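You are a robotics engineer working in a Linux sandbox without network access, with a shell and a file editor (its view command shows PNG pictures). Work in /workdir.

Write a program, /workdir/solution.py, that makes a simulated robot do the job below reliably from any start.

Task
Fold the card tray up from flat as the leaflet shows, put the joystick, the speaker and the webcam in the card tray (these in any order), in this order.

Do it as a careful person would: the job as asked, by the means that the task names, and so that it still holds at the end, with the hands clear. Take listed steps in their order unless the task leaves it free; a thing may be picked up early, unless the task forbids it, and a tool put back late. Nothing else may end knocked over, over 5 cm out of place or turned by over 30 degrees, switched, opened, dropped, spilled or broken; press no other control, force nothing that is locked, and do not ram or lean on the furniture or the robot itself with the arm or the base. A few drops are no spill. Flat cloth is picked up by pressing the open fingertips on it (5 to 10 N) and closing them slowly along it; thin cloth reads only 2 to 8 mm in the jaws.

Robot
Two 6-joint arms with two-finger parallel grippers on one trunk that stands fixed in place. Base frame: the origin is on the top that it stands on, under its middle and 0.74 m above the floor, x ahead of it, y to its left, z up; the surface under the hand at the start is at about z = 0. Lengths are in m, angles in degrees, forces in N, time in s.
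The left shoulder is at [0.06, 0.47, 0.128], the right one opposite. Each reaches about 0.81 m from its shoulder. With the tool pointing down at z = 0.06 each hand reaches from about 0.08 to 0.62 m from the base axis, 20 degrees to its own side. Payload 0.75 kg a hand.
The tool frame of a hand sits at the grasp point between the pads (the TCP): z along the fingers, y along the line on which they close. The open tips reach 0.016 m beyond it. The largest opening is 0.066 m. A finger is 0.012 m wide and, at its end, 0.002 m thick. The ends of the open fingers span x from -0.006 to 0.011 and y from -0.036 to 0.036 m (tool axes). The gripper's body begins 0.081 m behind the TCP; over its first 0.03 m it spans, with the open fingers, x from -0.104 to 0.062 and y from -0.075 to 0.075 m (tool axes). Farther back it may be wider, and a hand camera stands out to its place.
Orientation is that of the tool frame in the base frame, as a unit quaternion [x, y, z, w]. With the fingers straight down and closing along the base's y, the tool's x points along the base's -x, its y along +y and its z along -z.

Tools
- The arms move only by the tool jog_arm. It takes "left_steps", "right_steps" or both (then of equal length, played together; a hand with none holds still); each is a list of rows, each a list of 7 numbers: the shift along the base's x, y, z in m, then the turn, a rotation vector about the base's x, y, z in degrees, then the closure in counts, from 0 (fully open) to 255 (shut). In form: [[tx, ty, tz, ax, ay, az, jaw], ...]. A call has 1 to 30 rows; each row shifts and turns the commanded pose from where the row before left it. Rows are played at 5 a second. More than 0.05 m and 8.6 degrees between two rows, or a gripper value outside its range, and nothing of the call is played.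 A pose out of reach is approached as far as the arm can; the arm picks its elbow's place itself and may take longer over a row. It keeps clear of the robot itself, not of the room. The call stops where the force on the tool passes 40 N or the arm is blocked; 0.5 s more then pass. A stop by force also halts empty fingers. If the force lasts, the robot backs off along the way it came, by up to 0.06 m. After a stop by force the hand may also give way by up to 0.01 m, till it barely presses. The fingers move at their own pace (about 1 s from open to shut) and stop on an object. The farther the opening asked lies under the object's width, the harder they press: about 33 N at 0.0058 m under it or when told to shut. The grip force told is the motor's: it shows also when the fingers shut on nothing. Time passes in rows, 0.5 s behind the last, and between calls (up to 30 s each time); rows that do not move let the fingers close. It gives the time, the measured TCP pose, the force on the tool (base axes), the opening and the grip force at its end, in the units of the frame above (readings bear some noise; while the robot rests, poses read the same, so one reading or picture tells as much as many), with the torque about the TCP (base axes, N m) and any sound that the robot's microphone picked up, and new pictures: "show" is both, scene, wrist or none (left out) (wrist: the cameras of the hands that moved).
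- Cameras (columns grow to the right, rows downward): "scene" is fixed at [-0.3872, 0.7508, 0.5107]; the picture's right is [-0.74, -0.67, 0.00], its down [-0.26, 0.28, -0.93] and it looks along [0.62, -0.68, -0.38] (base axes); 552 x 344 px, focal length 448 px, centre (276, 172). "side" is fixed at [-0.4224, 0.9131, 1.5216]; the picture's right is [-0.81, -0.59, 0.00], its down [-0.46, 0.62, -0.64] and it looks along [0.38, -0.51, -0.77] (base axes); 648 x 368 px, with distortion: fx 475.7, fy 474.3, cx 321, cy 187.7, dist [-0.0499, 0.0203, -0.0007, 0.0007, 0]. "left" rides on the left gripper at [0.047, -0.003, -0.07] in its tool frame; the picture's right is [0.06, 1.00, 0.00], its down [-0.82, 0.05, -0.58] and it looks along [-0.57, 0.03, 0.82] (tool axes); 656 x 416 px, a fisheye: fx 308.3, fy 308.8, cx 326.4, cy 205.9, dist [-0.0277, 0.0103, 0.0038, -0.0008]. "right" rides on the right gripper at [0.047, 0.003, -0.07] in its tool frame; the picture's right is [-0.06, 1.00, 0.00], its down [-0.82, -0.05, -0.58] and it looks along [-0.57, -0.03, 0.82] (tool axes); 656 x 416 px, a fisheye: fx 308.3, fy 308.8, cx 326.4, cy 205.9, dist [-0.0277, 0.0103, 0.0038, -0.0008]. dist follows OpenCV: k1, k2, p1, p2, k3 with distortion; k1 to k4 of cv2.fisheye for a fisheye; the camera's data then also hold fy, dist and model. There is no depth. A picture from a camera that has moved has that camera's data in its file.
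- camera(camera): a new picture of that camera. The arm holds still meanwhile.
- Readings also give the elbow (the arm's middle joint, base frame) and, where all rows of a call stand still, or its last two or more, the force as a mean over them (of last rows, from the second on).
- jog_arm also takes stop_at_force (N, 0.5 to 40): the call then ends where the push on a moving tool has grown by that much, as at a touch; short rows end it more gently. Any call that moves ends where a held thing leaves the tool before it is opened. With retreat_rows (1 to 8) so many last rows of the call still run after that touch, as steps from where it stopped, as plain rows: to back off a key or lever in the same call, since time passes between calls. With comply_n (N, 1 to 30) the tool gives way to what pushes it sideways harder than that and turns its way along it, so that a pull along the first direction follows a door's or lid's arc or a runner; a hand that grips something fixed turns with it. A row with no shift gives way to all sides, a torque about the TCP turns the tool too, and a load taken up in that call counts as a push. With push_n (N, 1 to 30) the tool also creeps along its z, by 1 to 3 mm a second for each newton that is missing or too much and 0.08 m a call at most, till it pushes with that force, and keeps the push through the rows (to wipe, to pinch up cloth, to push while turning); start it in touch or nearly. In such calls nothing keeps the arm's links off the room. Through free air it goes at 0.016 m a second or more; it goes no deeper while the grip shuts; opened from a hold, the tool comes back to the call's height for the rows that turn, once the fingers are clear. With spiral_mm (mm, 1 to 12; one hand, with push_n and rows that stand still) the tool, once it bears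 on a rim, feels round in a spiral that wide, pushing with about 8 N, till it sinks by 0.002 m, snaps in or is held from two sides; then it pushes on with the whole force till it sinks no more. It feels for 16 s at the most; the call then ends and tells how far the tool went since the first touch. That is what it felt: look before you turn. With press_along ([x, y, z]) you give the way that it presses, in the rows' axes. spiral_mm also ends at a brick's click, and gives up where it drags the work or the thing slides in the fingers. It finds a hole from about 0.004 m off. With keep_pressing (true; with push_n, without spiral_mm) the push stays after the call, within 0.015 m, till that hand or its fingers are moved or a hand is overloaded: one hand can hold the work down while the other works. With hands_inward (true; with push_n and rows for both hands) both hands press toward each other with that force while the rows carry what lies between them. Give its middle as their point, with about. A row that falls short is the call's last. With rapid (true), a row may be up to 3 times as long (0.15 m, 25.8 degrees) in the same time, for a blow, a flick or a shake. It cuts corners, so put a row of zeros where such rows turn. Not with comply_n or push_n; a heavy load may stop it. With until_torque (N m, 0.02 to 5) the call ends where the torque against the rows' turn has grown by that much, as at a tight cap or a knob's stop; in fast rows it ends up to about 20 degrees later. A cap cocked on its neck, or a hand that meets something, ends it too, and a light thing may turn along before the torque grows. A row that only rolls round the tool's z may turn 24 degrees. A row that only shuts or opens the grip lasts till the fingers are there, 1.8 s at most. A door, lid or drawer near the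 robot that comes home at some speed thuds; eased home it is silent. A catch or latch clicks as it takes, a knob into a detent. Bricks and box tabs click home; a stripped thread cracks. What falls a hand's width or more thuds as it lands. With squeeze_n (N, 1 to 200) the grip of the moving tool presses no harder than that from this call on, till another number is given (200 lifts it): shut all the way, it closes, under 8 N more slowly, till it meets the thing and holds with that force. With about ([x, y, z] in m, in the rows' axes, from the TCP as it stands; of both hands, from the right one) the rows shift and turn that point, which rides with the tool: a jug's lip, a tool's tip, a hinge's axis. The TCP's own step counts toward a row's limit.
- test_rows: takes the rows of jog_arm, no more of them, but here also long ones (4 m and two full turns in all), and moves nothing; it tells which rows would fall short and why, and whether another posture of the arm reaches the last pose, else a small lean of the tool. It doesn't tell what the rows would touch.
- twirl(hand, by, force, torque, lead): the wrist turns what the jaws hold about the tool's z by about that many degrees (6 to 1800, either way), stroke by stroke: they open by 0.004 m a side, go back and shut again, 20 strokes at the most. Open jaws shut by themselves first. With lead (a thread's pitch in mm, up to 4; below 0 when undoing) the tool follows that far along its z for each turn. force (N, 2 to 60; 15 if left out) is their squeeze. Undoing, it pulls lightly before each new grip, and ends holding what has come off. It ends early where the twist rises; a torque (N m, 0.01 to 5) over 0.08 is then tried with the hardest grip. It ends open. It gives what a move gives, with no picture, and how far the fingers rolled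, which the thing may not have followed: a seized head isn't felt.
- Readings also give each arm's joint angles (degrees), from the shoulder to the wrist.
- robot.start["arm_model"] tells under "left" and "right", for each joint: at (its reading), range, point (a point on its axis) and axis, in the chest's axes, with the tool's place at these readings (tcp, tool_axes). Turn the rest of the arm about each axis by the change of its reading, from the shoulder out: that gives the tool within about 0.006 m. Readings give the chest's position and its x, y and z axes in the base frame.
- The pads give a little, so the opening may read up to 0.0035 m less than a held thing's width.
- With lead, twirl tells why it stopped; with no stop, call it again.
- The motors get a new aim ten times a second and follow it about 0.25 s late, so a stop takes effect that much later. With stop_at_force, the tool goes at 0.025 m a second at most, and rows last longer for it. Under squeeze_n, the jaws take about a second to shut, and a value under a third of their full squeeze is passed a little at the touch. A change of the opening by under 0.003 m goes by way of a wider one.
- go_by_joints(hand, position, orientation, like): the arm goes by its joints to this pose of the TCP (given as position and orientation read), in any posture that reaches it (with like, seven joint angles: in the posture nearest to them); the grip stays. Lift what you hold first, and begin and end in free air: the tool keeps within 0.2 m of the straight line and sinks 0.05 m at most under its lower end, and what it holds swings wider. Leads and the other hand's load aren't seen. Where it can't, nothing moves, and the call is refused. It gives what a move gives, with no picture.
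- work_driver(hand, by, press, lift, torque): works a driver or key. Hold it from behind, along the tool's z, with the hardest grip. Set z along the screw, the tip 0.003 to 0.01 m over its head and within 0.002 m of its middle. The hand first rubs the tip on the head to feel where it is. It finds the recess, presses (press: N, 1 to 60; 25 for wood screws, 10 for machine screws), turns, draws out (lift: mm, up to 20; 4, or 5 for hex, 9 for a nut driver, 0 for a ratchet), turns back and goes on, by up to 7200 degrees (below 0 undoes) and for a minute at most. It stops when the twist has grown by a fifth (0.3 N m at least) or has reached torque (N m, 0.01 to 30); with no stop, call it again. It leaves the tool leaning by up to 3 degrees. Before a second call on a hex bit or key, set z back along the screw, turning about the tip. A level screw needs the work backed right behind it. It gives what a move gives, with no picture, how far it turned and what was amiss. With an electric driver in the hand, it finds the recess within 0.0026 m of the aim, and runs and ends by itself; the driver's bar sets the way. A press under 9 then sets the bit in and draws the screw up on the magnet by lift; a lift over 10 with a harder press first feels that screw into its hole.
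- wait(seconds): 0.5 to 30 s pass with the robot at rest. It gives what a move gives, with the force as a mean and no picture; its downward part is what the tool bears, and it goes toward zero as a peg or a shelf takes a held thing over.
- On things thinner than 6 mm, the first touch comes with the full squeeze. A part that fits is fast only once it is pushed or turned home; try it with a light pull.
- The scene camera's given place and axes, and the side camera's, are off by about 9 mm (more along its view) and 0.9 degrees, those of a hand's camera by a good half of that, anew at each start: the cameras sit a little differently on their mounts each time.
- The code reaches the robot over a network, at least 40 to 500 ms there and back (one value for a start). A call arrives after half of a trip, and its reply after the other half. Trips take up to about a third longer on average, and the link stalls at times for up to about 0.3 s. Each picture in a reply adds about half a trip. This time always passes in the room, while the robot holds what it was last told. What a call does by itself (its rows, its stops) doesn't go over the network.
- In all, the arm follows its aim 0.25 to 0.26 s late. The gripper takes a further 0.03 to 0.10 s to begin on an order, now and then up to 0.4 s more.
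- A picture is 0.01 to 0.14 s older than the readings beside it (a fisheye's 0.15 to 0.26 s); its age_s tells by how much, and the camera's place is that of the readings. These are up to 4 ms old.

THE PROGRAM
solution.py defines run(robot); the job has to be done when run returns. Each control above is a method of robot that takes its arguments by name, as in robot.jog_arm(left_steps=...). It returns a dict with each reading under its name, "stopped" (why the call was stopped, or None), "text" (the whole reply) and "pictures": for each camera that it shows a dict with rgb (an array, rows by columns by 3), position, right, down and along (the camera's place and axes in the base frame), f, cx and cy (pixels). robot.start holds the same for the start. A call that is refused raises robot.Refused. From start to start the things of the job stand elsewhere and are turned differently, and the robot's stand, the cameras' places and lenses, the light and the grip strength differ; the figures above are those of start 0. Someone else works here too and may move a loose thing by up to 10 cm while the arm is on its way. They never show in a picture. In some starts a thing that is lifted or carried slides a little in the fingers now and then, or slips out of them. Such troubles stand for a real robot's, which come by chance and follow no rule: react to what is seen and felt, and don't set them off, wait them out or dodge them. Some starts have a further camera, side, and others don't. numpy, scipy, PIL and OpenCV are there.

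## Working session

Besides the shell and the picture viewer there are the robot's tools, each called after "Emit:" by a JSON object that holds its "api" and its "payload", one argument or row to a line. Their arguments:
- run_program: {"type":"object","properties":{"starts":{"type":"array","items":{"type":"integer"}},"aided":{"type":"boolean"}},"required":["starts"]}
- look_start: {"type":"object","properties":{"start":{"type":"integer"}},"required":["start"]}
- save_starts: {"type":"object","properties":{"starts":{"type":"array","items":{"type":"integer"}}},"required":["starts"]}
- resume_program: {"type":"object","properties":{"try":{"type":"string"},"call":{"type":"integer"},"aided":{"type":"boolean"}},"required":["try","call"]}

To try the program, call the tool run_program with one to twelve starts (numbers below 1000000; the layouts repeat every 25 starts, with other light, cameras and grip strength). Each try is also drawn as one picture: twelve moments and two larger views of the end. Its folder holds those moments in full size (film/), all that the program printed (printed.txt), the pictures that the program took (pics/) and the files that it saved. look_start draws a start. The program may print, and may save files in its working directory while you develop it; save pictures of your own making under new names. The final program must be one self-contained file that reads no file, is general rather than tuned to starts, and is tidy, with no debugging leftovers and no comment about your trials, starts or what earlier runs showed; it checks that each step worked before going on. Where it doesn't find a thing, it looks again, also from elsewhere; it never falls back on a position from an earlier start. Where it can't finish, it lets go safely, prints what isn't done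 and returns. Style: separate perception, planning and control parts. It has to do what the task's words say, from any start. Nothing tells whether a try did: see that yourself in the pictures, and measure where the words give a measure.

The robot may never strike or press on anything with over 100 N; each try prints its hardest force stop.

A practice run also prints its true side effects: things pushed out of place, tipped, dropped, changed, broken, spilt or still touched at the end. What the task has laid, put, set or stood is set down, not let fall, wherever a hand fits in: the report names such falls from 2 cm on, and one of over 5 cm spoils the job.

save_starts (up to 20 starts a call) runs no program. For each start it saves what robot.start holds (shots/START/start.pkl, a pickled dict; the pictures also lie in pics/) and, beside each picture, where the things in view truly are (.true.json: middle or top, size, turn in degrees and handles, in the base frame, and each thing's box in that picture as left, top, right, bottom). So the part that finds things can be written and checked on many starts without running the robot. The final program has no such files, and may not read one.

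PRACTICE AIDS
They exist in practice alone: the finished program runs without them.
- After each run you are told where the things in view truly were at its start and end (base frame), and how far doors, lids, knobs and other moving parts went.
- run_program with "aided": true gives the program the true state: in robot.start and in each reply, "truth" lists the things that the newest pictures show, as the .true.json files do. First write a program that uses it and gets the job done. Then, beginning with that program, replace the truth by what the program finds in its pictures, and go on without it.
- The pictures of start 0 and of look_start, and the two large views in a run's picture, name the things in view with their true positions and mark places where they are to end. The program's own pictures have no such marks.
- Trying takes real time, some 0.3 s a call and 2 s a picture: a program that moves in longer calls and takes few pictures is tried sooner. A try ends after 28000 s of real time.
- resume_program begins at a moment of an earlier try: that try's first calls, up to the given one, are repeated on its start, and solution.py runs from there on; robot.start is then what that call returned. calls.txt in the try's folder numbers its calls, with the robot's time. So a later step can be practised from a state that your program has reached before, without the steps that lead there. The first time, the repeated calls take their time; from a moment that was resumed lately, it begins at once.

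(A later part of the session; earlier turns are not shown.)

View /workdir/tmp/scenes0.png

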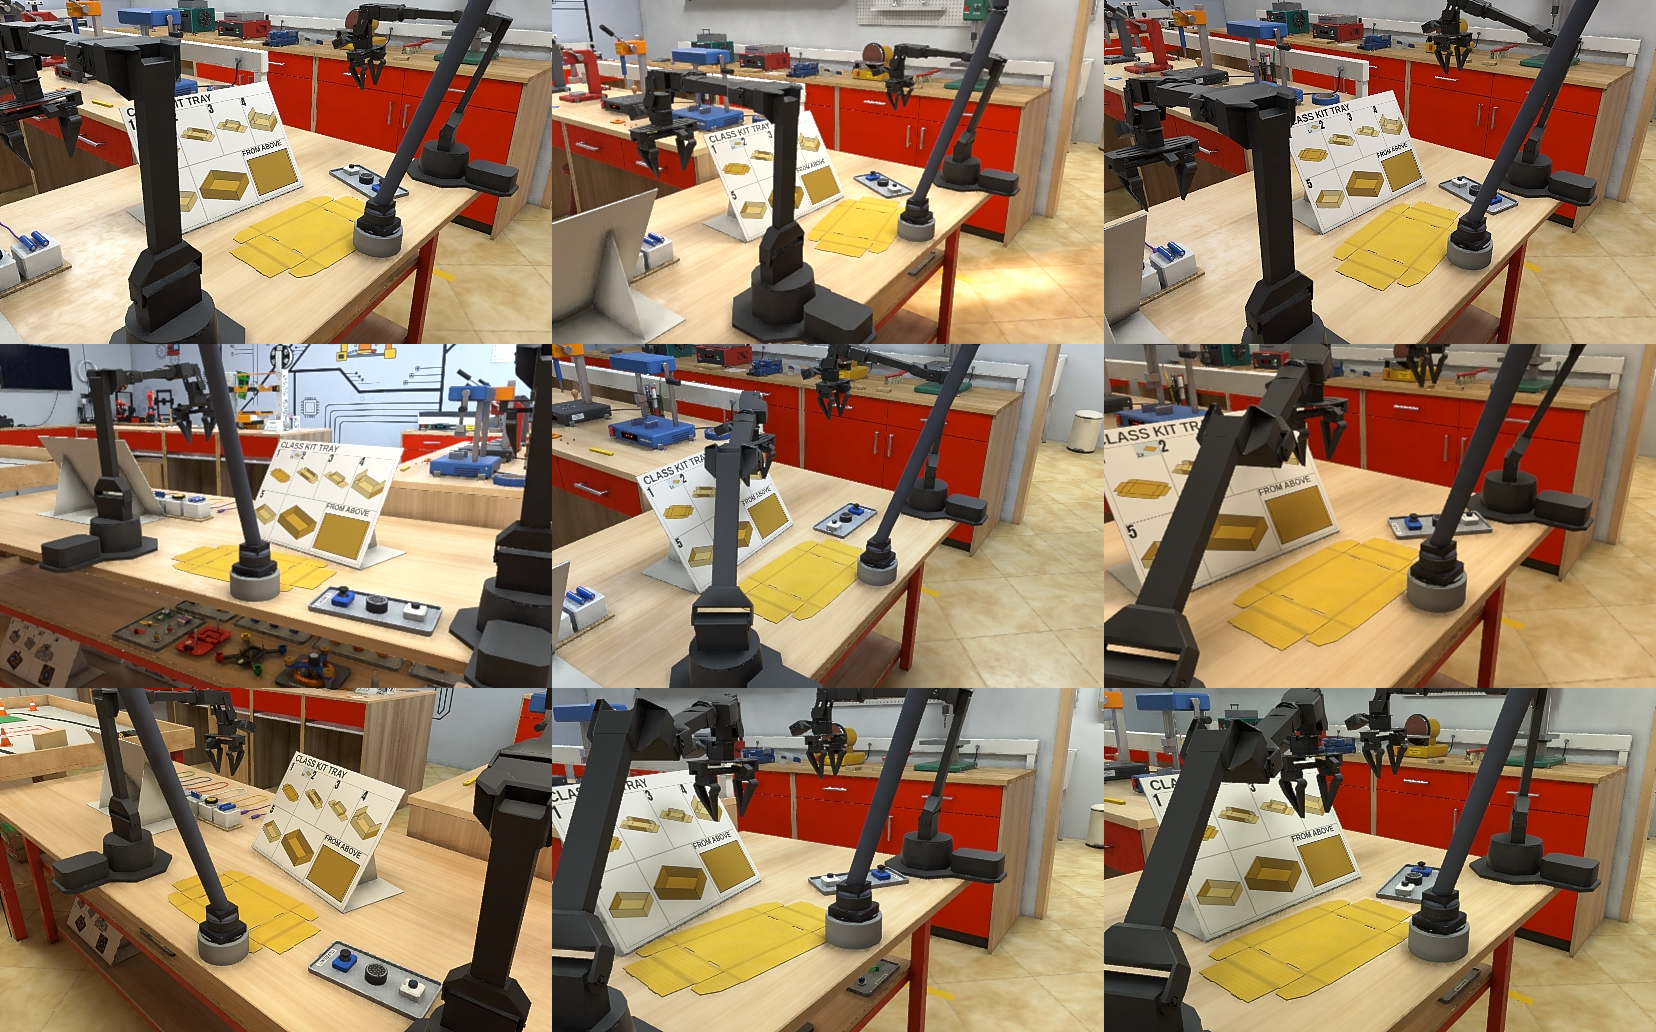

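```bash
cd /workdir; python3 -c "
import json
for s in (5,):
  for t in json.load(open(f'shots/{s}/pics/000_left.true.json'))['things']: print(t)
"
```

```text
{'name': 'card tray', 'centre': [0.165, 0.062, 0.001], 'size': [0.191, 0.132, 0.002], 'yaw': -90.0, 'tilt': 0, 'foot_top_z': [0.0, 0.002], 'box': [302, -128, 582, 60]}
{'name': 'joystick', 'centre': [0.184, -0.221, 0.02], 'size': [0.046, 0.032, 0.032], 'yaw': 136.0, 'tilt': 0, 'foot_top_z': [0.004, 0.036], 'box': [66, -48, 140, 33]}
{'name': 'card tray inside', 'top': [0.169, 0.062, 0.002], 'size': [0.152, 0.106], 'yaw': -90.0}
{'name': 'speaker', 'centre': [0.139, -0.267, 0.014], 'size': [0.04, 0.04, 0.02], 'yaw': 136.0, 'tilt': 0, 'foot_top_z': [0.004, 0.024], 'box': [26, -79, 109, 9]}
{'name': 'webcam', 'centre': [0.092, -0.316, 0.018], 'size': [0.036, 0.036, 0.027], 'yaw': 136.0, 'tilt': 0, 'foot_top_z': [0.004, 0.031]}
{'name': 'card tray right back ear', 'centre': [0.253, -0.06, 0.001], 'handles': [[0.249, -0.085, 0.001]], 'moves': 'turns', 'axis': [-1.0, 0.0, 0.0], 'pivot': [0.255, -0.031, 0.001], 'now': 0.0, 'shut_open': [90.0, 0.0], 'box': [232, 12, 311, 66]}
{'name': 'folding leaflet', 'centre': [0.425, 0.086, 0.133], 'size': [0.42, 0.193, 0.265], 'yaw': -97.0, 'tilt': 0, 'foot_top_z': [0.0, 0.265], 'box': [122, 109, 599, 464]}
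{'name': 'card tray back wall', 'centre': [0.255, 0.062, 0.001], 'moves': 'turns', 'axis': [0.0, -1.0, 0.0], 'pivot': [0.231, 0.062, 0.001], 'now': 0.0, 'shut_open': [90.0, 0.0], 'box': [309, 10, 520, 85]}
{'name': 'card tray right outer wall', 'centre': [0.165, -0.057, 0.001], 'moves': 'turns', 'axis': [-1.0, 0.0, 0.0], 'pivot': [0.165, -0.034, 0.001], 'now': 0.0, 'shut_open': [90.0, 0.0], 'box': [214, -131, 314, 19]}
{'name': 'card tray right wall top', 'centre': [0.165, -0.083, 0.001], 'moves': 'turns', 'axis': [-1.0, 0.0, 0.0], 'pivot': [0.165, -0.081, 0.001], 'now': 0.0, 'shut_open': [90.0, 0.0], 'box': [209, -125, 276, 16]}
{'name': 'card tray right inner wall', 'centre': [0.165, -0.109, 0.001], 'handles': [[0.165, -0.124, 0.001]], 'moves': 'turns', 'axis': [-1.0, 0.0, 0.0], 'pivot': [0.165, -0.086, 0.001], 'now': 0.0, 'shut_open': [90.0, 0.0], 'box': [142, -125, 272, 30]}
{'name': 'card tray left back ear', 'centre': [0.253, 0.184, 0.001], 'handles': [[0.249, 0.209, 0.001]], 'moves': 'turns', 'axis': [1.0, 0.0, 0.0], 'pivot': [0.255, 0.155, 0.001], 'now': 0.0, 'shut_open': [90.0, 0.0], 'box': [494, 36, 562, 94]}
{'name': 'card tray right front ear', 'centre': [0.077, -0.06, 0.001], 'handles': [[0.081, -0.085, 0.001]], 'moves': 'turns', 'axis': [-1.0, 0.0, 0.0], 'pivot': [0.075, -0.031, 0.001], 'now': 0.0, 'shut_open': [90.0, 0.0], 'box': [234, -140, 314, -122]}
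{'name': 'card tray front wall', 'centre': [0.075, 0.062, 0.001], 'moves': 'turns', 'axis': [0.0, 1.0, 0.0], 'pivot': [0.099, 0.062, 0.001], 'now': 0.0, 'shut_open': [90.0, 0.0], 'box': [312, -140, 533, -82]}
{'name': 'card tray left outer wall', 'centre': [0.165, 0.181, 0.001], 'moves': 'turns', 'axis': [1.0, 0.0, 0.0], 'pivot': [0.165, 0.158, 0.001], 'now': 0.0, 'shut_open': [90.0, 0.0], 'box': [459, -107, 617, 74]}
{'name': 'card tray left wall top', 'centre': [0.165, 0.207, 0.001], 'moves': 'turns', 'axis': [1.0, 0.0, 0.0], 'pivot': [0.165, 0.205, 0.001], 'now': 0.0, 'shut_open': [90.0, 0.0], 'box': [493, -93, 617, 72]}
```

View /workdir/shots/5/pics/000_left.png

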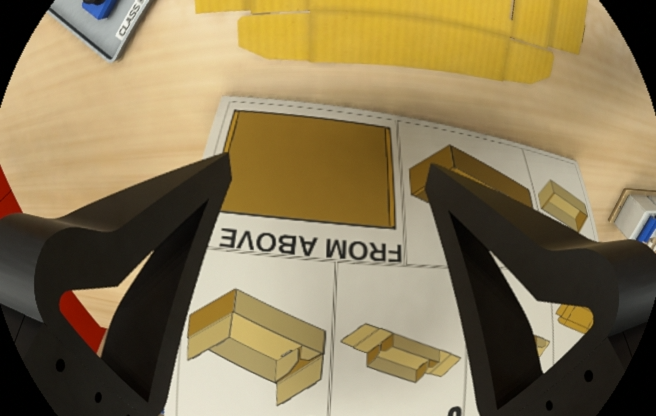

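```bash
cd /workdir; python3 -c "
import cv2,numpy as np,json,glob
ims=[cv2.imread(f'shots/{s}/pics/000_left.png') for s in (4,7,8,9,11,13,14,16,17)]
cv2.imwrite('tmp/a.png',np.vstack([np.hstack([cv2.resize(i,(656,416))[::-1,::-1] for i in ims[k*3:k*3+3]]) for k in range(3)]))
d={}
for f in glob.glob('shots/5/pics/*.true.json')+glob.glob('shots/7/pics/*.true.json'):
  for t in json.load(open(f))['things']:
    if 'card' in t['name']: d[f[6]+t['name']]=t
for k,t in sorted(d.items()):
  t.pop('box',0); print(k[0],t)
"
```

```text
5 {'name': 'card tray', 'centre': [0.165, 0.062, 0.001], 'size': [0.191, 0.132, 0.002], 'yaw': -90.0, 'tilt': 0, 'foot_top_z': [0.0, 0.002]}
5 {'name': 'card tray back wall', 'centre': [0.255, 0.062, 0.001], 'moves': 'turns', 'axis': [0.0, -1.0, 0.0], 'pivot': [0.231, 0.062, 0.001], 'now': 0.0, 'shut_open': [90.0, 0.0]}
5 {'name': 'card tray front wall', 'centre': [0.075, 0.062, 0.001], 'moves': 'turns', 'axis': [0.0, 1.0, 0.0], 'pivot': [0.099, 0.062, 0.001], 'now': 0.0, 'shut_open': [90.0, 0.0]}
5 {'name': 'card tray inside', 'top': [0.169, 0.062, 0.002], 'size': [0.152, 0.106], 'yaw': -90.0}
5 {'name': 'card tray left back ear', 'centre': [0.253, 0.184, 0.001], 'handles': [[0.249, 0.209, 0.001]], 'moves': 'turns', 'axis': [1.0, 0.0, 0.0], 'pivot': [0.255, 0.155, 0.001], 'now': 0.0, 'shut_open': [90.0, 0.0]}
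5 {'name': 'card tray left outer wall', 'centre': [0.165, 0.181, 0.001], 'moves': 'turns', 'axis': [1.0, 0.0, 0.0], 'pivot': [0.165, 0.158, 0.001], 'now': 0.0, 'shut_open': [90.0, 0.0]}
5 {'name': 'card tray left wall top', 'centre': [0.165, 0.207, 0.001], 'moves': 'turns', 'axis': [1.0, 0.0, 0.0], 'pivot': [0.165, 0.205, 0.001], 'now': 0.0, 'shut_open': [90.0, 0.0]}
5 {'name': 'card tray right back ear', 'centre': [0.253, -0.06, 0.001], 'handles': [[0.249, -0.085, 0.001]], 'moves': 'turns', 'axis': [-1.0, 0.0, 0.0], 'pivot': [0.255, -0.031, 0.001], 'now': 0.0, 'shut_open': [90.0, 0.0]}
5 {'name': 'card tray right front ear', 'centre': [0.077, -0.06, 0.001], 'handles': [[0.081, -0.085, 0.001]], 'moves': 'turns', 'axis': [-1.0, 0.0, 0.0], 'pivot': [0.075, -0.031, 0.001], 'now': 0.0, 'shut_open': [90.0, 0.0]}
5 {'name': 'card tray right inner wall', 'centre': [0.165, -0.109, 0.001], 'handles': [[0.165, -0.124, 0.001]], 'moves': 'turns', 'axis': [-1.0, 0.0, 0.0], 'pivot': [0.165, -0.086, 0.001], 'now': 0.0, 'shut_open': [90.0, 0.0]}
5 {'name': 'card tray right outer wall', 'centre': [0.165, -0.057, 0.001], 'moves': 'turns', 'axis': [-1.0, 0.0, 0.0], 'pivot': [0.165, -0.034, 0.001], 'now': 0.0, 'shut_open': [90.0, 0.0]}
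5 {'name': 'card tray right wall top', 'centre': [0.165, -0.083, 0.001], 'moves': 'turns', 'axis': [-1.0, 0.0, 0.0], 'pivot': [0.165, -0.081, 0.001], 'now': 0.0, 'shut_open': [90.0, 0.0]}
7 {'name': 'card tray', 'centre': [0.152, 0.112, 0.001], 'size': [0.191, 0.132, 0.002], 'yaw': -99.0, 'tilt': 0, 'foot_top_z': [0.0, 0.002]}
7 {'name': 'card tray back wall', 'centre': [0.241, 0.099, 0.001], 'moves': 'turns', 'axis': [-0.15, -0.99, 0.0], 'pivot': [0.217, 0.102, 0.001], 'now': 0.0, 'shut_open': [90.0, 0.0]}
7 {'name': 'card tray front wall', 'centre': [0.064, 0.126, 0.001], 'moves': 'turns', 'axis': [0.15, 0.99, 0.0], 'pivot': [0.087, 0.122, 0.001], 'now': 0.0, 'shut_open': [90.0, 0.0]}
7 {'name': 'card tray inside', 'top': [0.156, 0.112, 0.002], 'size': [0.152, 0.106], 'yaw': -99.0}
7 {'name': 'card tray left back ear', 'centre': [0.257, 0.22, 0.001], 'handles': [[0.257, 0.246, 0.001]], 'moves': 'turns', 'axis': [0.99, -0.15, 0.0], 'pivot': [0.255, 0.191, 0.001], 'now': 0.0, 'shut_open': [90.0, 0.0]}
7 {'name': 'card tray left outer wall', 'centre': [0.17, 0.23, 0.001], 'moves': 'turns', 'axis': [0.99, -0.15, 0.0], 'pivot': [0.166, 0.207, 0.001], 'now': 0.0, 'shut_open': [90.0, 0.0]}
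7 {'name': 'card tray left wall top', 'centre': [0.174, 0.256, 0.001], 'moves': 'turns', 'axis': [0.99, -0.15, 0.0], 'pivot': [0.173, 0.254, 0.001], 'now': 0.0, 'shut_open': [90.0, 0.0]}
7 {'name': 'card tray right back ear', 'centre': [0.221, -0.022, 0.001], 'handles': [[0.213, -0.046, 0.001]], 'moves': 'turns', 'axis': [-0.99, 0.15, 0.0], 'pivot': [0.227, 0.007, 0.001], 'now': 0.0, 'shut_open': [90.0, 0.0]}
7 {'name': 'card tray right front ear', 'centre': [0.047, 0.004, 0.001], 'handles': [[0.047, -0.021, 0.001]], 'moves': 'turns', 'axis': [-0.99, 0.15, 0.0], 'pivot': [0.049, 0.033, 0.001], 'now': 0.0, 'shut_open': [90.0, 0.0]}
7 {'name': 'card tray right inner wall', 'centre': [0.127, -0.056, 0.001], 'handles': [[0.124, -0.072, 0.001]], 'moves': 'turns', 'axis': [-0.99, 0.15, 0.0], 'pivot': [0.13, -0.034, 0.001], 'now': 0.0, 'shut_open': [90.0, 0.0]}
7 {'name': 'card tray right outer wall', 'centre': [0.134, -0.006, 0.001], 'moves': 'turns', 'axis': [-0.99, 0.15, 0.0], 'pivot': [0.138, 0.018, 0.001], 'now': 0.0, 'shut_open': [90.0, 0.0]}
7 {'name': 'card tray right wall top', 'centre': [0.13, -0.031, 0.001], 'moves': 'turns', 'axis': [-0.99, 0.15, 0.0], 'pivot': [0.131, -0.029, 0.001], 'now': 0.0, 'shut_open': [90.0, 0.0]}
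```

View /workdir/tmp/a.png

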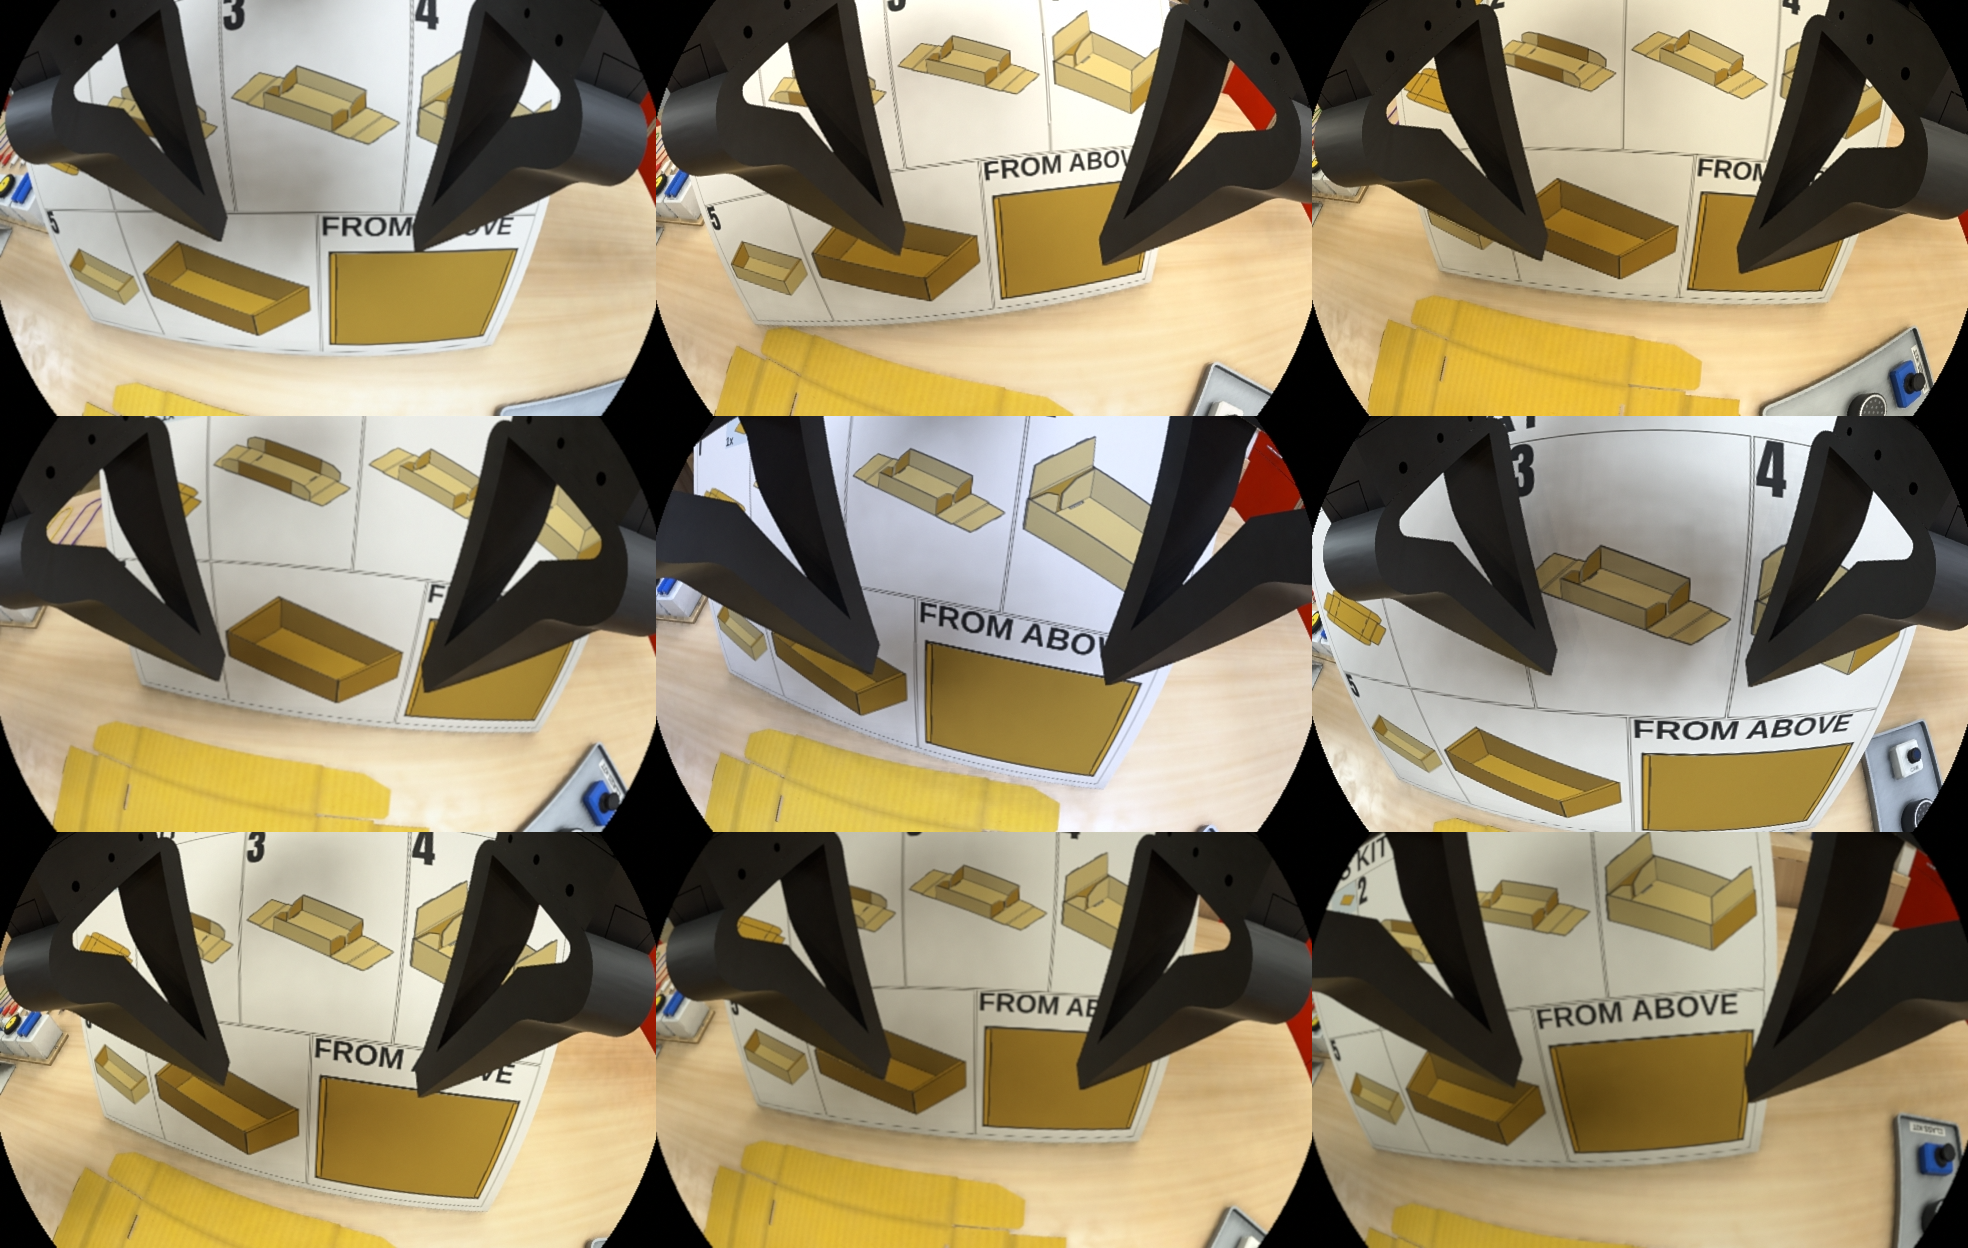

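```bash
cd /workdir; mkdir -p dev; cat > dev/lib0.py <<'E'
import os, time, numpy as np, cv2
from scipy.spatial.transform import Rotation as Rot, Slerp
np.set_printoptions(precision=4, suppress=True, linewidth=200)
SIDES=('left','right')
def unit(v):
    v=np.asarray(v,float); return v/np.linalg.norm(v)
def frame(z,y):
    z=unit(z); y=np.asarray(y,float); y=unit(y-z*(y@z)); return np.column_stack([np.cross(y,z),y,z])
def rot(axis,deg): return Rot.from_rotvec(unit(axis)*np.radians(deg)).as_matrix()
class Dev:
    def __init__(s,robot,cmd=None):
        s.r=robot; s.last=robot.start; s.n=0
        s.p={h:s.pos(h) for h in SIDES}; s.R={h:s.ori(h) for h in SIDES}; s.jaw={h:0 for h in SIDES}
        s.truth={}
        s.note(robot.start)
        if cmd:
            for h in SIDES:
                s.p[h]=np.array(cmd[h][0]); s.R[h]=Rot.from_quat(cmd[h][1]).as_matrix(); s.jaw[h]=cmd[h][2]
    def dump(s):
        print('CMD',{h:[s.p[h].round(5).tolist(),Rot.from_matrix(s.R[h]).as_quat().round(5).tolist(),s.jaw[h]] for h in SIDES})
    def pos(s,h): return np.array(s.last[h+'_position'])
    def ori(s,h): return Rot.from_quat(s.last[h+'_orientation']).as_matrix()
    def note(s,rep):
        if 'left_position' in rep: s.last=rep
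        t=rep.get('truth')
        if t:
            if isinstance(t,dict): t=t.get('things',t)
            s.fresh=set()
            for x in t: s.truth[x['name']]=x; s.fresh.add(x['name'])
    def angles(s):
        o={k[10:].replace(' wall','').replace('right','R').replace('left','L').replace(' ',''):v['now'] for k,v in sorted(s.truth.items()) if k.startswith('card tray ') and 'now' in v and k in s.fresh}
        c=s.truth['card tray']
        print('   TRAY',c['centre'],c['yaw'],c['tilt'],o)
    def say(s,tag,hs=SIDES):
        for h in hs:
            e=Rot.from_matrix(s.ori(h)@s.R[h].T).as_rotvec(degrees=True)
            print(f"{tag:10s} t={s.last['time']:.1f} {h[0]} pos",s.pos(h),'err',((s.pos(h)-s.p[h])*1000).round(1),e.round(1),'F',s.last[h+'_ft_force'],'w',s.last[h+'_grip_width'],s.last.get('stopped') or '')
    def rows(s,h,way,v,w):
        p,R,j=s.p[h].copy(),s.R[h].copy(),s.jaw[h]; out=[]
        for wp in way:
            p1=p if wp[0] is None else np.asarray(wp[0],float); R1=R if len(wp)<2 or wp[1] is None else wp[1]; j1=j if len(wp)<3 or wp[2] is None else wp[2]
            rv=Rot.from_matrix(R1@R.T).as_rotvec(degrees=True)
            n=wp[3] if len(wp)>3 else max(1,int(np.ceil(max(np.linalg.norm(p1-p)/v,np.linalg.norm(rv)/w)-1e-6)))
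            for i in range(n): out.append([*((p1-p)/n),*(rv/n),j+(j1-j)*(i+1)/n])
            p,R,j=p1,R1,j1
        return out,(p,R,j)
    def go(s,left=None,right=None,v=0.03,w=7.5,tag=None,**kw):
        ways={h:x for h,x in (('left',left),('right',right)) if x is not None}
        ways={h:(x if isinstance(x,list) else [x]) for h,x in ways.items()}
        rs={h:s.rows(h,x,v,w) for h,x in ways.items()}
        n=max(len(r[0]) for r in rs.values())
        for h,(r,e) in rs.items():
            while len(r)<n: r.append([0]*6+[e[2]])
        show=kw.pop('show',None)
        for a in range(0,n,30):
            k=dict(kw)
            if show and a+30>=n: k['show']=show
            rep=s.r.jog_arm(**{h+'_steps':[[float(x) for x in row] for row in r[a:a+30]] for h,(r,e) in rs.items()},**k)
            s.note(rep)
            if rep['stopped']: break
        for h,(r,e) in rs.items():
            s.p[h],s.R[h],s.jaw[h]=e
            if rep['stopped']: s.p[h],s.R[h]=s.pos(h),s.ori(h)
        if tag: s.say(tag,list(rs))
        return rep
    def cam(s,c):
        rep=s.r.camera(camera=c); s.note(rep); return rep['pictures'][c]
E
cat > dev/e1.py <<'E'
def run(robot):
    print(os.getcwd(), os.listdir('.'), os.path.exists('/workdir/dev/lib0.py'))
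    d=Dev(robot); d.say('start')
    print(type(robot.start['truth']), str(robot.start['truth'])[:300])
    d.go(left=(d.p['left'],),tag='zero')
    d.go(left=(d.p['left'],),tag='zero')
    # left: tool x toward own shoulder (+y)
    RL=frame([0,0,-1],[1,0,0]); print(RL)
    rep=d.go(left=([0.14,0.25,0.22],RL),tag='mv',show='wrist'); print(rep['text']); print(rep.keys())
    d.go(left=(d.p['left'],),tag='zero')
    d.go(left=(d.p['left'],),tag='zero')
    RL=frame([0,0.3,-1],[1,0,0])
    rep=d.go(left=([0.14,0.12,0.16],RL),tag='mv',show='wrist')
    rep=d.go(left=([0.14,0.08,0.05],RL),tag='mv',show='wrist')
    rep=d.go(left=([0.14,0.10,0.15],frame([0,0,-1],[0,1,0])),tag='mv',show='wrist')
    RR=frame([0,0.5,-1],[-1,0,0])
    rep=d.go(right=([0.14,-0.08,0.13],RR),tag='mv',show='both')
    rep=d.go(left=([0.14,0.06,0.08],frame([0,0,-1],[1,0,0])),right=([0.14,-0.1,0.1],frame([0,0.8,-1],[-1,0,0])),tag='mv',show='both')
    rep=d.go(left=([0.14,0.06,0.08],frame([0,0,-1],[0,1,0])),right=(None,),tag='mv',show='both')
    print(rep['text'])
    d.angles()
E
cat dev/lib0.py dev/e1.py > solution.py
```

```text
(no output)
```

Emit:
{"api": "run_program", "payload": {
  "starts": [0],
  "aided": true
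}}

```text
start 0: the program ran to its end; ended at 23 s after 11 calls; force stops 0; side effects: none; picture: runs/003_start0/film.png
truly, at the start (base frame, m): card tray middle [0.133, 0.041, 0.001], turned -94.0 degrees; joystick middle [0.126, -0.238, 0.02], turned -110.0 degrees; card tray inside top [0.137, 0.041, 0.002], turned -94.0 degrees; speaker middle [0.186, -0.26, 0.014], turned -110.0 degrees; webcam middle [0.25, -0.283, 0.018], turned -110.0 degrees; purple plug middle [0.536, 0.501, 0.007], turned 90.0 degrees; purple plug middle [0.536, 0.559, 0.007], turned 90.0 degrees; yellow plug middle [0.538, 0.617, 0.007], turned 90.0 degrees; kit parts tray middle [0.182, -0.258, 0.006], turned -110.0 degrees; yellow plug middle [0.538, 0.675, 0.007], turned 90.0 degrees; purple lead middle [0.648, 0.53, 0.003]; white plug middle [0.536, 0.733, 0.007], turned 90.0 degrees; yellow lead middle [0.648, 0.646, 0.003]; wiring chart middle [0.286, 0.82, 0.133], turned 90.0 degrees; white plug middle [0.536, 0.791, 0.007], turned 90.0 degrees; folding leaflet middle [0.412, 0.075, 0.133], turned -95.0 degrees
truly, at the end (base frame, m): card tray middle [0.133, 0.041, 0.001], turned -94.0 degrees; joystick middle [0.126, -0.238, 0.02], turned -110.0 degrees; card tray inside top [0.137, 0.041, 0.002], turned -94.0 degrees; speaker middle [0.186, -0.26, 0.014], turned -110.0 degrees; webcam middle [0.25, -0.283, 0.018], turned -110.0 degrees; card tray right wall top middle [0.123, -0.104, 0.001], turned to 0.0 degrees (shut 90.0, open 0.0); card tray right inner wall middle [0.121, -0.129, 0.001], turned to 0.0 degrees (shut 90.0, open 0.0); card tray right outer wall middle [0.125, -0.078, 0.001], turned to 0.0 degrees (shut 90.0, open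 0.0); card tray right back ear middle [0.212, -0.087, 0.001], turned to 0.0 degrees (shut 90.0, open 0.0); card tray back wall middle [0.222, 0.035, 0.001], turned to 0.0 degrees (shut 90.0, open 0.0); card tray left outer wall middle [0.142, 0.161, 0.001], turned to 0.0 degrees (shut 90.0, open 0.0); card tray front wall middle [0.044, 0.048, 0.001], turned to 0.0 degrees (shut 90.0, open 0.0); card tray right front ear middle [0.036, -0.074, 0.001], turned to 0.0 degrees (shut 90.0, open 0.0); card tray left wall top middle [0.143, 0.186, 0.001], turned to 0.0 degrees (shut 90.0, open 0.0); card tray left back ear middle [0.23, 0.157, 0.001], turned to 0.0 degrees (shut 90.0, open 0.0); card tray left front ear middle [0.054, 0.17, 0.001], turned to 0.0 degrees (shut 90.0, open 0.0)
truly, parts that move: card tray left inner wall turns from 90 (shut) to 0 (open) degrees: 0 at the start, 0 to 0 on the way, 0 at the end; card tray left wall top turns from 90 (shut) to 0 (open) degrees: 0 at the start, 0 to 0 on the way, 0 at the end; card tray left outer wall turns from 90 (shut) to 0 (open) degrees: 0 at the start, 0 to 0 on the way, 0 at the end; card tray left front ear turns from 90 (shut) to 0 (open) degrees: 0 at the start, 0 to 0 on the way, 0 at the end; card tray left back ear turns from 90 (shut) to 0 (open) degrees: 0 at the start, 0 to 0 on the way, 0 at the end; card tray front wall turns from 90 (shut) to 0 (open) degrees: 0 at the start, 0 to 0 on the way, 0 at the end; card tray back wall turns from 90 (shut) to 0 (open) degrees: 0 at the start, 0 to 0 on the way, 0 at the end; card tray right outer wall turns from 90 (shut) to 0 (open) degrees: 0 at the start, 0 to 0 on the way, 0 at the end
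t_grasp_force', 'left_joint angles', 'left_elbow', 'right_position', 'right_orientation', 'right_ft_force', 'right_ft_torque', 'right_grip_width', 'right_grasp_force', 'right_joint angles', 'right_elbow', "left joints allow a turn about the tool's z of", 'chest position', 'chest axes', 'truth', 'pictures'])
zero       t=5.8 l pos [0.1417 0.2538 0.2206] err [1.7 3.8 0.6] [-0.1  0.2  0.4] F [-0.7, 2.9, -2.6] w 0.0659 
zero       t=6.7 l pos [0.1418 0.2537 0.2207] err [1.8 3.7 0.7] [-0.2  0.2  0.4] F [-1.9, 2.8, -1.1] w 0.0659 
mv         t=8.3 l pos [0.1405 0.1258 0.1603] err [0.5 5.8 0.3] [-0.2  0.2  0. ] F [-0.9, 7.6, -3.4] w 0.0659 
mv         t=9.9 l pos [0.1424 0.0858 0.0511] err [2.4 5.8 1.1] [0.1 0.1 0.1] F [0.3, 8.2, -0.2] w 0.0659 
mv         t=13.2 l pos [0.1413 0.1007 0.1454] err [ 1.3  0.7 -4.6] [ 1.7 -0.8  0. ] F [2.6, -7.0, -0.8] w 0.0659 
mv         t=16.8 r pos [ 0.141  -0.0865  0.1262] err [ 1.  -6.5 -3.8] [-0.8  0.4 -0.5] F [-0.9, -4.6, -0.4] w 0.0659 
mv         t=20.0 l pos [0.1418 0.0669 0.08  ] err [1.8 6.9 0. ] [0.2 0.2 0.6] F [-1.7, 8.7, -0.3] w 0.0659 
mv         t=20.0 r pos [ 0.1362 -0.1005  0.0964] err [-3.8 -0.5 -3.6] [-0.8  0.6  0.5] F [1.3, 7.7, -1.7] w 0.0659 
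mv         t=23.2 l pos [0.1414 0.0658 0.0801] err [1.4 5.8 0.1] [ 1.1 -0.7 -0.2] F [-0.6, 7.9, -1.3] w 0.0659 
mv         t=23.2 r pos [ 0.1363 -0.1008  0.0963] err [-3.7 -0.8 -3.7] [-0.8  0.6  0.4] F [0.1, 6.5, -0.9] w 0.0659 
time: 23.2
left_position: [0.1414, 0.0658, 0.0801]
left_orientation: [0.002, 1.0, 0.01, 0.006]
left_ft_force: [-0.6, 7.9, -1.3]
left_ft_torque: [-0.09, 0.05, -0.08]
left_grip_width: 0.0659
left_grasp_force: 0.0
left_joint angles: [79.1, 16.2, 0.0, 97.4, -0.9, 67.4, 79.2]
left_elbow: [0.0885, 0.3321, 0.4002]
right_position: [0.1363, -0.1008, 0.0963]
right_orientation: [0.67, -0.668, -0.234, -0.225]
right_ft_force: [0.1, 6.5, -0.9]
right_ft_torque: [-0.04, 0.06, 0.01]
right_grip_width: 0.0659
right_grasp_force: 0.0
right_joint angles: [72.2, -7.7, 0.0, 134.5, 35.1, 20.3, -47.6]
right_elbow: [0.0668, -0.4531, 0.4369]
left joints allow a turn about the tool's z of: [250.0, -90.0]
right joints allow a turn about the tool's z of: [220.0, -120.0]
chest position: [0.0002, 0.0001, 0.1279]
chest axes: [[1.0, 0.0, 0.0], [0.0, 1.0, 0.0], [0.0, 0.0, 1.0]]
   TRAY [0.133, 0.041, 0.001] -94.0 0 {'back': 0.0, 'front': 0.0, 'Lbackear': 0.0, 'Lfrontear': 0.0, 'Louter': 0.0, 'Ltop': 0.0, 'Rbackear': 0.0, 'Rfrontear': 0.0, 'Rinner': 0.0, 'Router': 0.0, 'Rtop': 0.0}
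```

```bash
cd /workdir; ls -R runs/003_start0 | head -60; head -50 runs/003_start0/printed.txt | cut -c1-400; head -c 600 runs/003_start0/calls.txt
```

```text
runs/003_start0:
calls.txt
film
film.png
pics
printed.txt
solution.py

runs/003_start0/film:
00_0s.png
01_6s.png
02_6s.png
03_13s.png
04_13s.png
05_17s.png
06_17s.png
07_20s.png
08_20s.png
09_23s.png
10_23s.png
11_23s.png

runs/003_start0/pics:
000_left.json
000_left.png
000_right.json
000_right.png
000_scene.json
000_scene.png
000_side.json
000_side.png
003_left.json
003_left.png
007_left.json
007_left.png
008_left.json
008_left.png
009_left.json
009_left.png
011_right.json
011_right.png
011_scene.json
011_scene.png
012_left.json
012_left.png
012_right.json
012_right.png
012_scene.json
012_scene.png
013_left.json
013_left.png
013_right.json
013_right.png
013_scene.json
013_scene.png
/workdir/runs/003_start0 ['.link', 'solution.py', 'printed.txt', 'pics'] True
start      t=0.0 l pos [0.3951 0.4713 0.2327] err [0. 0. 0.] [0. 0. 0.] F [0.1, -0.3, -0.7] w 0.0659 
start      t=0.0 r pos [ 0.3028 -0.4181  0.2382] err [0. 0. 0.] [0. 0. 0.] F [0.4, -0.3, -1.0] w 0.0659 
<class 'list'> [{'name': 'card tray', 'centre': [0.133, 0.041, 0.001], 'size': [0.191, 0.132, 0.002], 'yaw': -94.0, 'tilt': 0, 'foot_top_z': [0.0, 0.002]}, {'name': 'joystick', 'centre': [0.126, -0.238, 0.02], 'size': [0.046, 0.032, 0.032], 'yaw': -110.0, 'tilt': 0, 'foot_top_z': [0.004, 0.036]}, {'name': 'card tr
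zero       t=0.9 l pos [0.3947 0.4713 0.2327] err [-0.4  0.   0. ] [ 0.   0.1 -0. ] F [-2.0, -0.2, -0.5] w 0.0659 
zero       t=1.7 l pos [0.3947 0.4713 0.2328] err [-0.4  0.   0.1] [ 0.   0.1 -0. ] F [-1.5, 0.2, -0.8] w 0.0659 
[[-0.  1.  0.]
 [ 1.  0.  0.]
 [ 0.  0. -1.]]
mv         t=5.0 l pos [0.1417 0.2546 0.2203] err [1.7 4.6 0.3] [-0.1  0.2  0.6] F [-1.2, 4.6, -4.1] w 0.0659 
time: 5.0
left_position: [0.1417, 0.2546, 0.2203]
left_orientation: [0.703, 0.711, -0.002, -0.001]
left_ft_force: [-1.2, 4.6, -4.1]
left_ft_torque: [0.09, -0.05, 0.06]
left_grip_width: 0.0659
left_grasp_force: 0.1
left_joint angles: [69.0, -24.3, 0.0, 115.5, 0.2, 88.9, -20.4]
left_elbow: [0.0346, 0.536, 0.4274]
right_position: [0.3033, -0.418, 0.2381]
right_orientation: [-0.001, 1.0, 0.0, -0.005]
right_ft_force: [1.5, 1.1, 0.1]
right_ft_torque: [-0.03, 0.01, -0.03]
right_grip_width: 0.0659
right_grasp_force: 0.1
right_joint angles: [12.0, -20.4, 0.0, 108.9, 0.1, 92.2, 11.8]
right_elbow: [0.0117, -0.4793, 0.4307]
left joints allow a turn about the tool's z of: [150.0, -190.0]
chest position: [0.0002, 0.0001, 0.1279]
chest axes: [[1.0, 0.0, 0.0], [0.0, 1.0, 0.0], [0.0, 0.0, 1.0]]
dict_keys(['stopped', 'text', 'time', 'left_position', 'left_orientation', 'left_ft_force', 'left_ft_torque', 'left_grip_width', 'left_grasp_force', 'left_joint angles', 'left_elbow', 'right_position', 'right_orientation', 'right_ft_force', 'right_ft_torque', 'right_grip_width', 'right_grasp_force', 'right_joint angles', 'right_elbow', "left joints allow a turn about the tool's z of", 'chest posit
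zero       t=5.8 l pos [0.1417 0.2538 0.2206] err [1.7 3.8 0.6] [-0.1  0.2  0.4] F [-0.7, 2.9, -2.6] w 0.0659 
zero       t=6.7 l pos [0.1418 0.2537 0.2207] err [1.8 3.7 0.7] [-0.2  0.2  0.4] F [-1.9, 2.8, -1.1] w 0.0659 
mv         t=8.3 l pos [0.1405 0.1258 0.1603] err [0.5 5.8 0.3] [-0.2  0.2  0. ] F [-0.9, 7.6, -3.4] w 0.0659 
mv         t=9.9 l pos [0.1424 0.0858 0.0511] err [2.4 5.8 1.1] [0.1 0.1 0.1] F [0.3, 8.2, -0.2] w 0.0659 
mv         t=13.2 l pos [0.1413 0.1007 0.1454] err [ 1.3  0.7 -4.6] [ 1.7 -0.8  0. ] F [2.6, -7.0, -0.8] w 0.0659 
mv         t=16.8 r pos [ 0.141  -0.0865  0.1262] err [ 1.  -6.5 -3.8] [-0.8  0.4 -0.5] F [-0.9, -4.6, -0.4] w 0.0659 
mv         t=20.0 l pos [0.1418 0.0669 0.08  ] err [1.8 6.9 0. ] [0.2 0.2 0.6] F [-1.7, 8.7, -0.3] w 0.0659 
mv         t=20.0 r pos [ 0.1362 -0.1005  0.0964] err [-3.8 -0.5 -3.6] [-0.8  0.6  0.5] F [1.3, 7.7, -1.7] w 0.0659 
mv         t=23.2 l pos [0.1414 0.0658 0.0801] err [1.4 5.8 0.1] [ 1.1 -0.7 -0.2] F [-0.6, 7.9, -1.3] w 0.0659 
mv         t=23.2 r pos [ 0.1363 -0.1008  0.0963] err [-3.7 -0.8 -3.7] [-0.8  0.6  0.4] F [0.1, 6.5, -0.9] w 0.0659 
time: 23.2
left_position: [0.1414, 0.0658, 0.0801]
left_orientation: [0.002, 1.0, 0.01, 0.006]
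left_ft_force: [-0.6, 7.9, -1.3]
left_ft_torque: [-0.09, 0.05, -0.08]
left_grip_width: 0.0659
left_grasp_force: 0.0
left_joint angles: [79.1, 16.2, 0.0, 97.4, -0.9, 67.4, 79.2]
left_elbow: [0.0885, 0.3321, 0.4002]
1 0.9 s jog_arm
2 1.7 s jog_arm
3 5.0 s jog_arm
4 5.8 s jog_arm
5 6.7 s jog_arm
6 8.3 s jog_arm
7 9.9 s jog_arm
8 13.2 s jog_arm
9 16.8 s jog_arm
10 20.0 s jog_arm
11 23.2 s jog_arm
```

View /workdir/runs/003_start0/film.png

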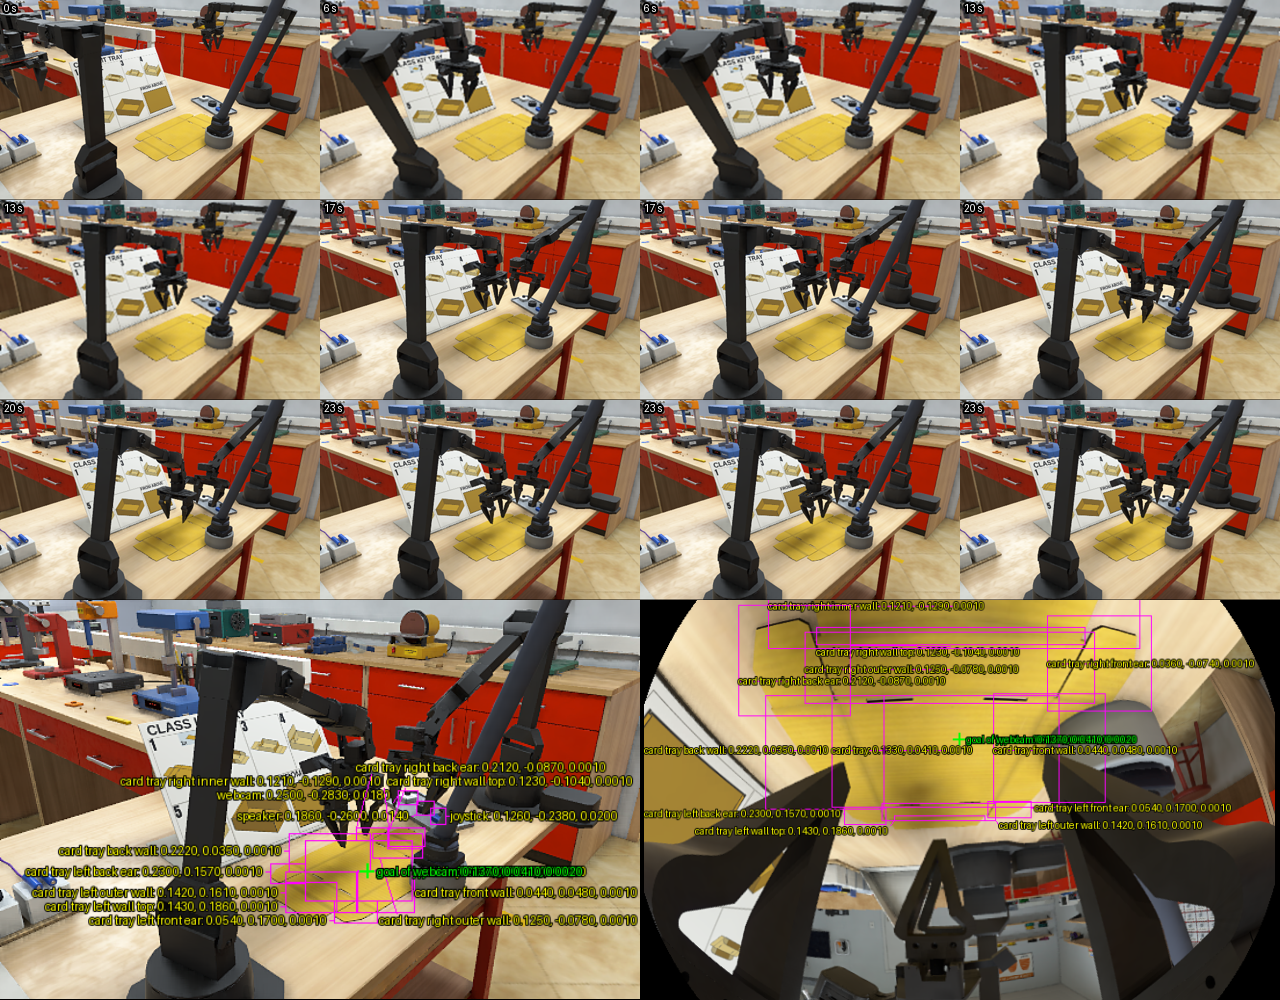

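```bash
cd /workdir; cat > dev/sheet.py <<'E'
import sys,cv2,numpy as np,glob
# usage: sheet.py out cols scale files...
out,cols,sc=sys.argv[1],int(sys.argv[2]),float(sys.argv[3]); ims=[]
for f in sys.argv[4:]:
    i=cv2.imread(f); i=cv2.resize(i,(int(656*sc),int(416*sc)),interpolation=cv2.INTER_CUBIC if sc>1 else cv2.INTER_AREA)
    cv2.putText(i,f.split('/')[-1][:-4],(3,14),0,0.5,(0,0,255),1,cv2.LINE_AA); ims.append(i)
while len(ims)%cols: ims.append(ims[0]*0)
cv2.imwrite(out,np.vstack([np.hstack(ims[k:k+cols]) for k in range(0,len(ims),cols)]))
E
P=runs/003_start0/pics; python3 dev/sheet.py tmp/a.png 3 1 $P/003_left.png $P/007_left.png $P/009_left.png $P/011_right.png $P/012_left.png $P/012_right.png
```

```text
(no output)
```

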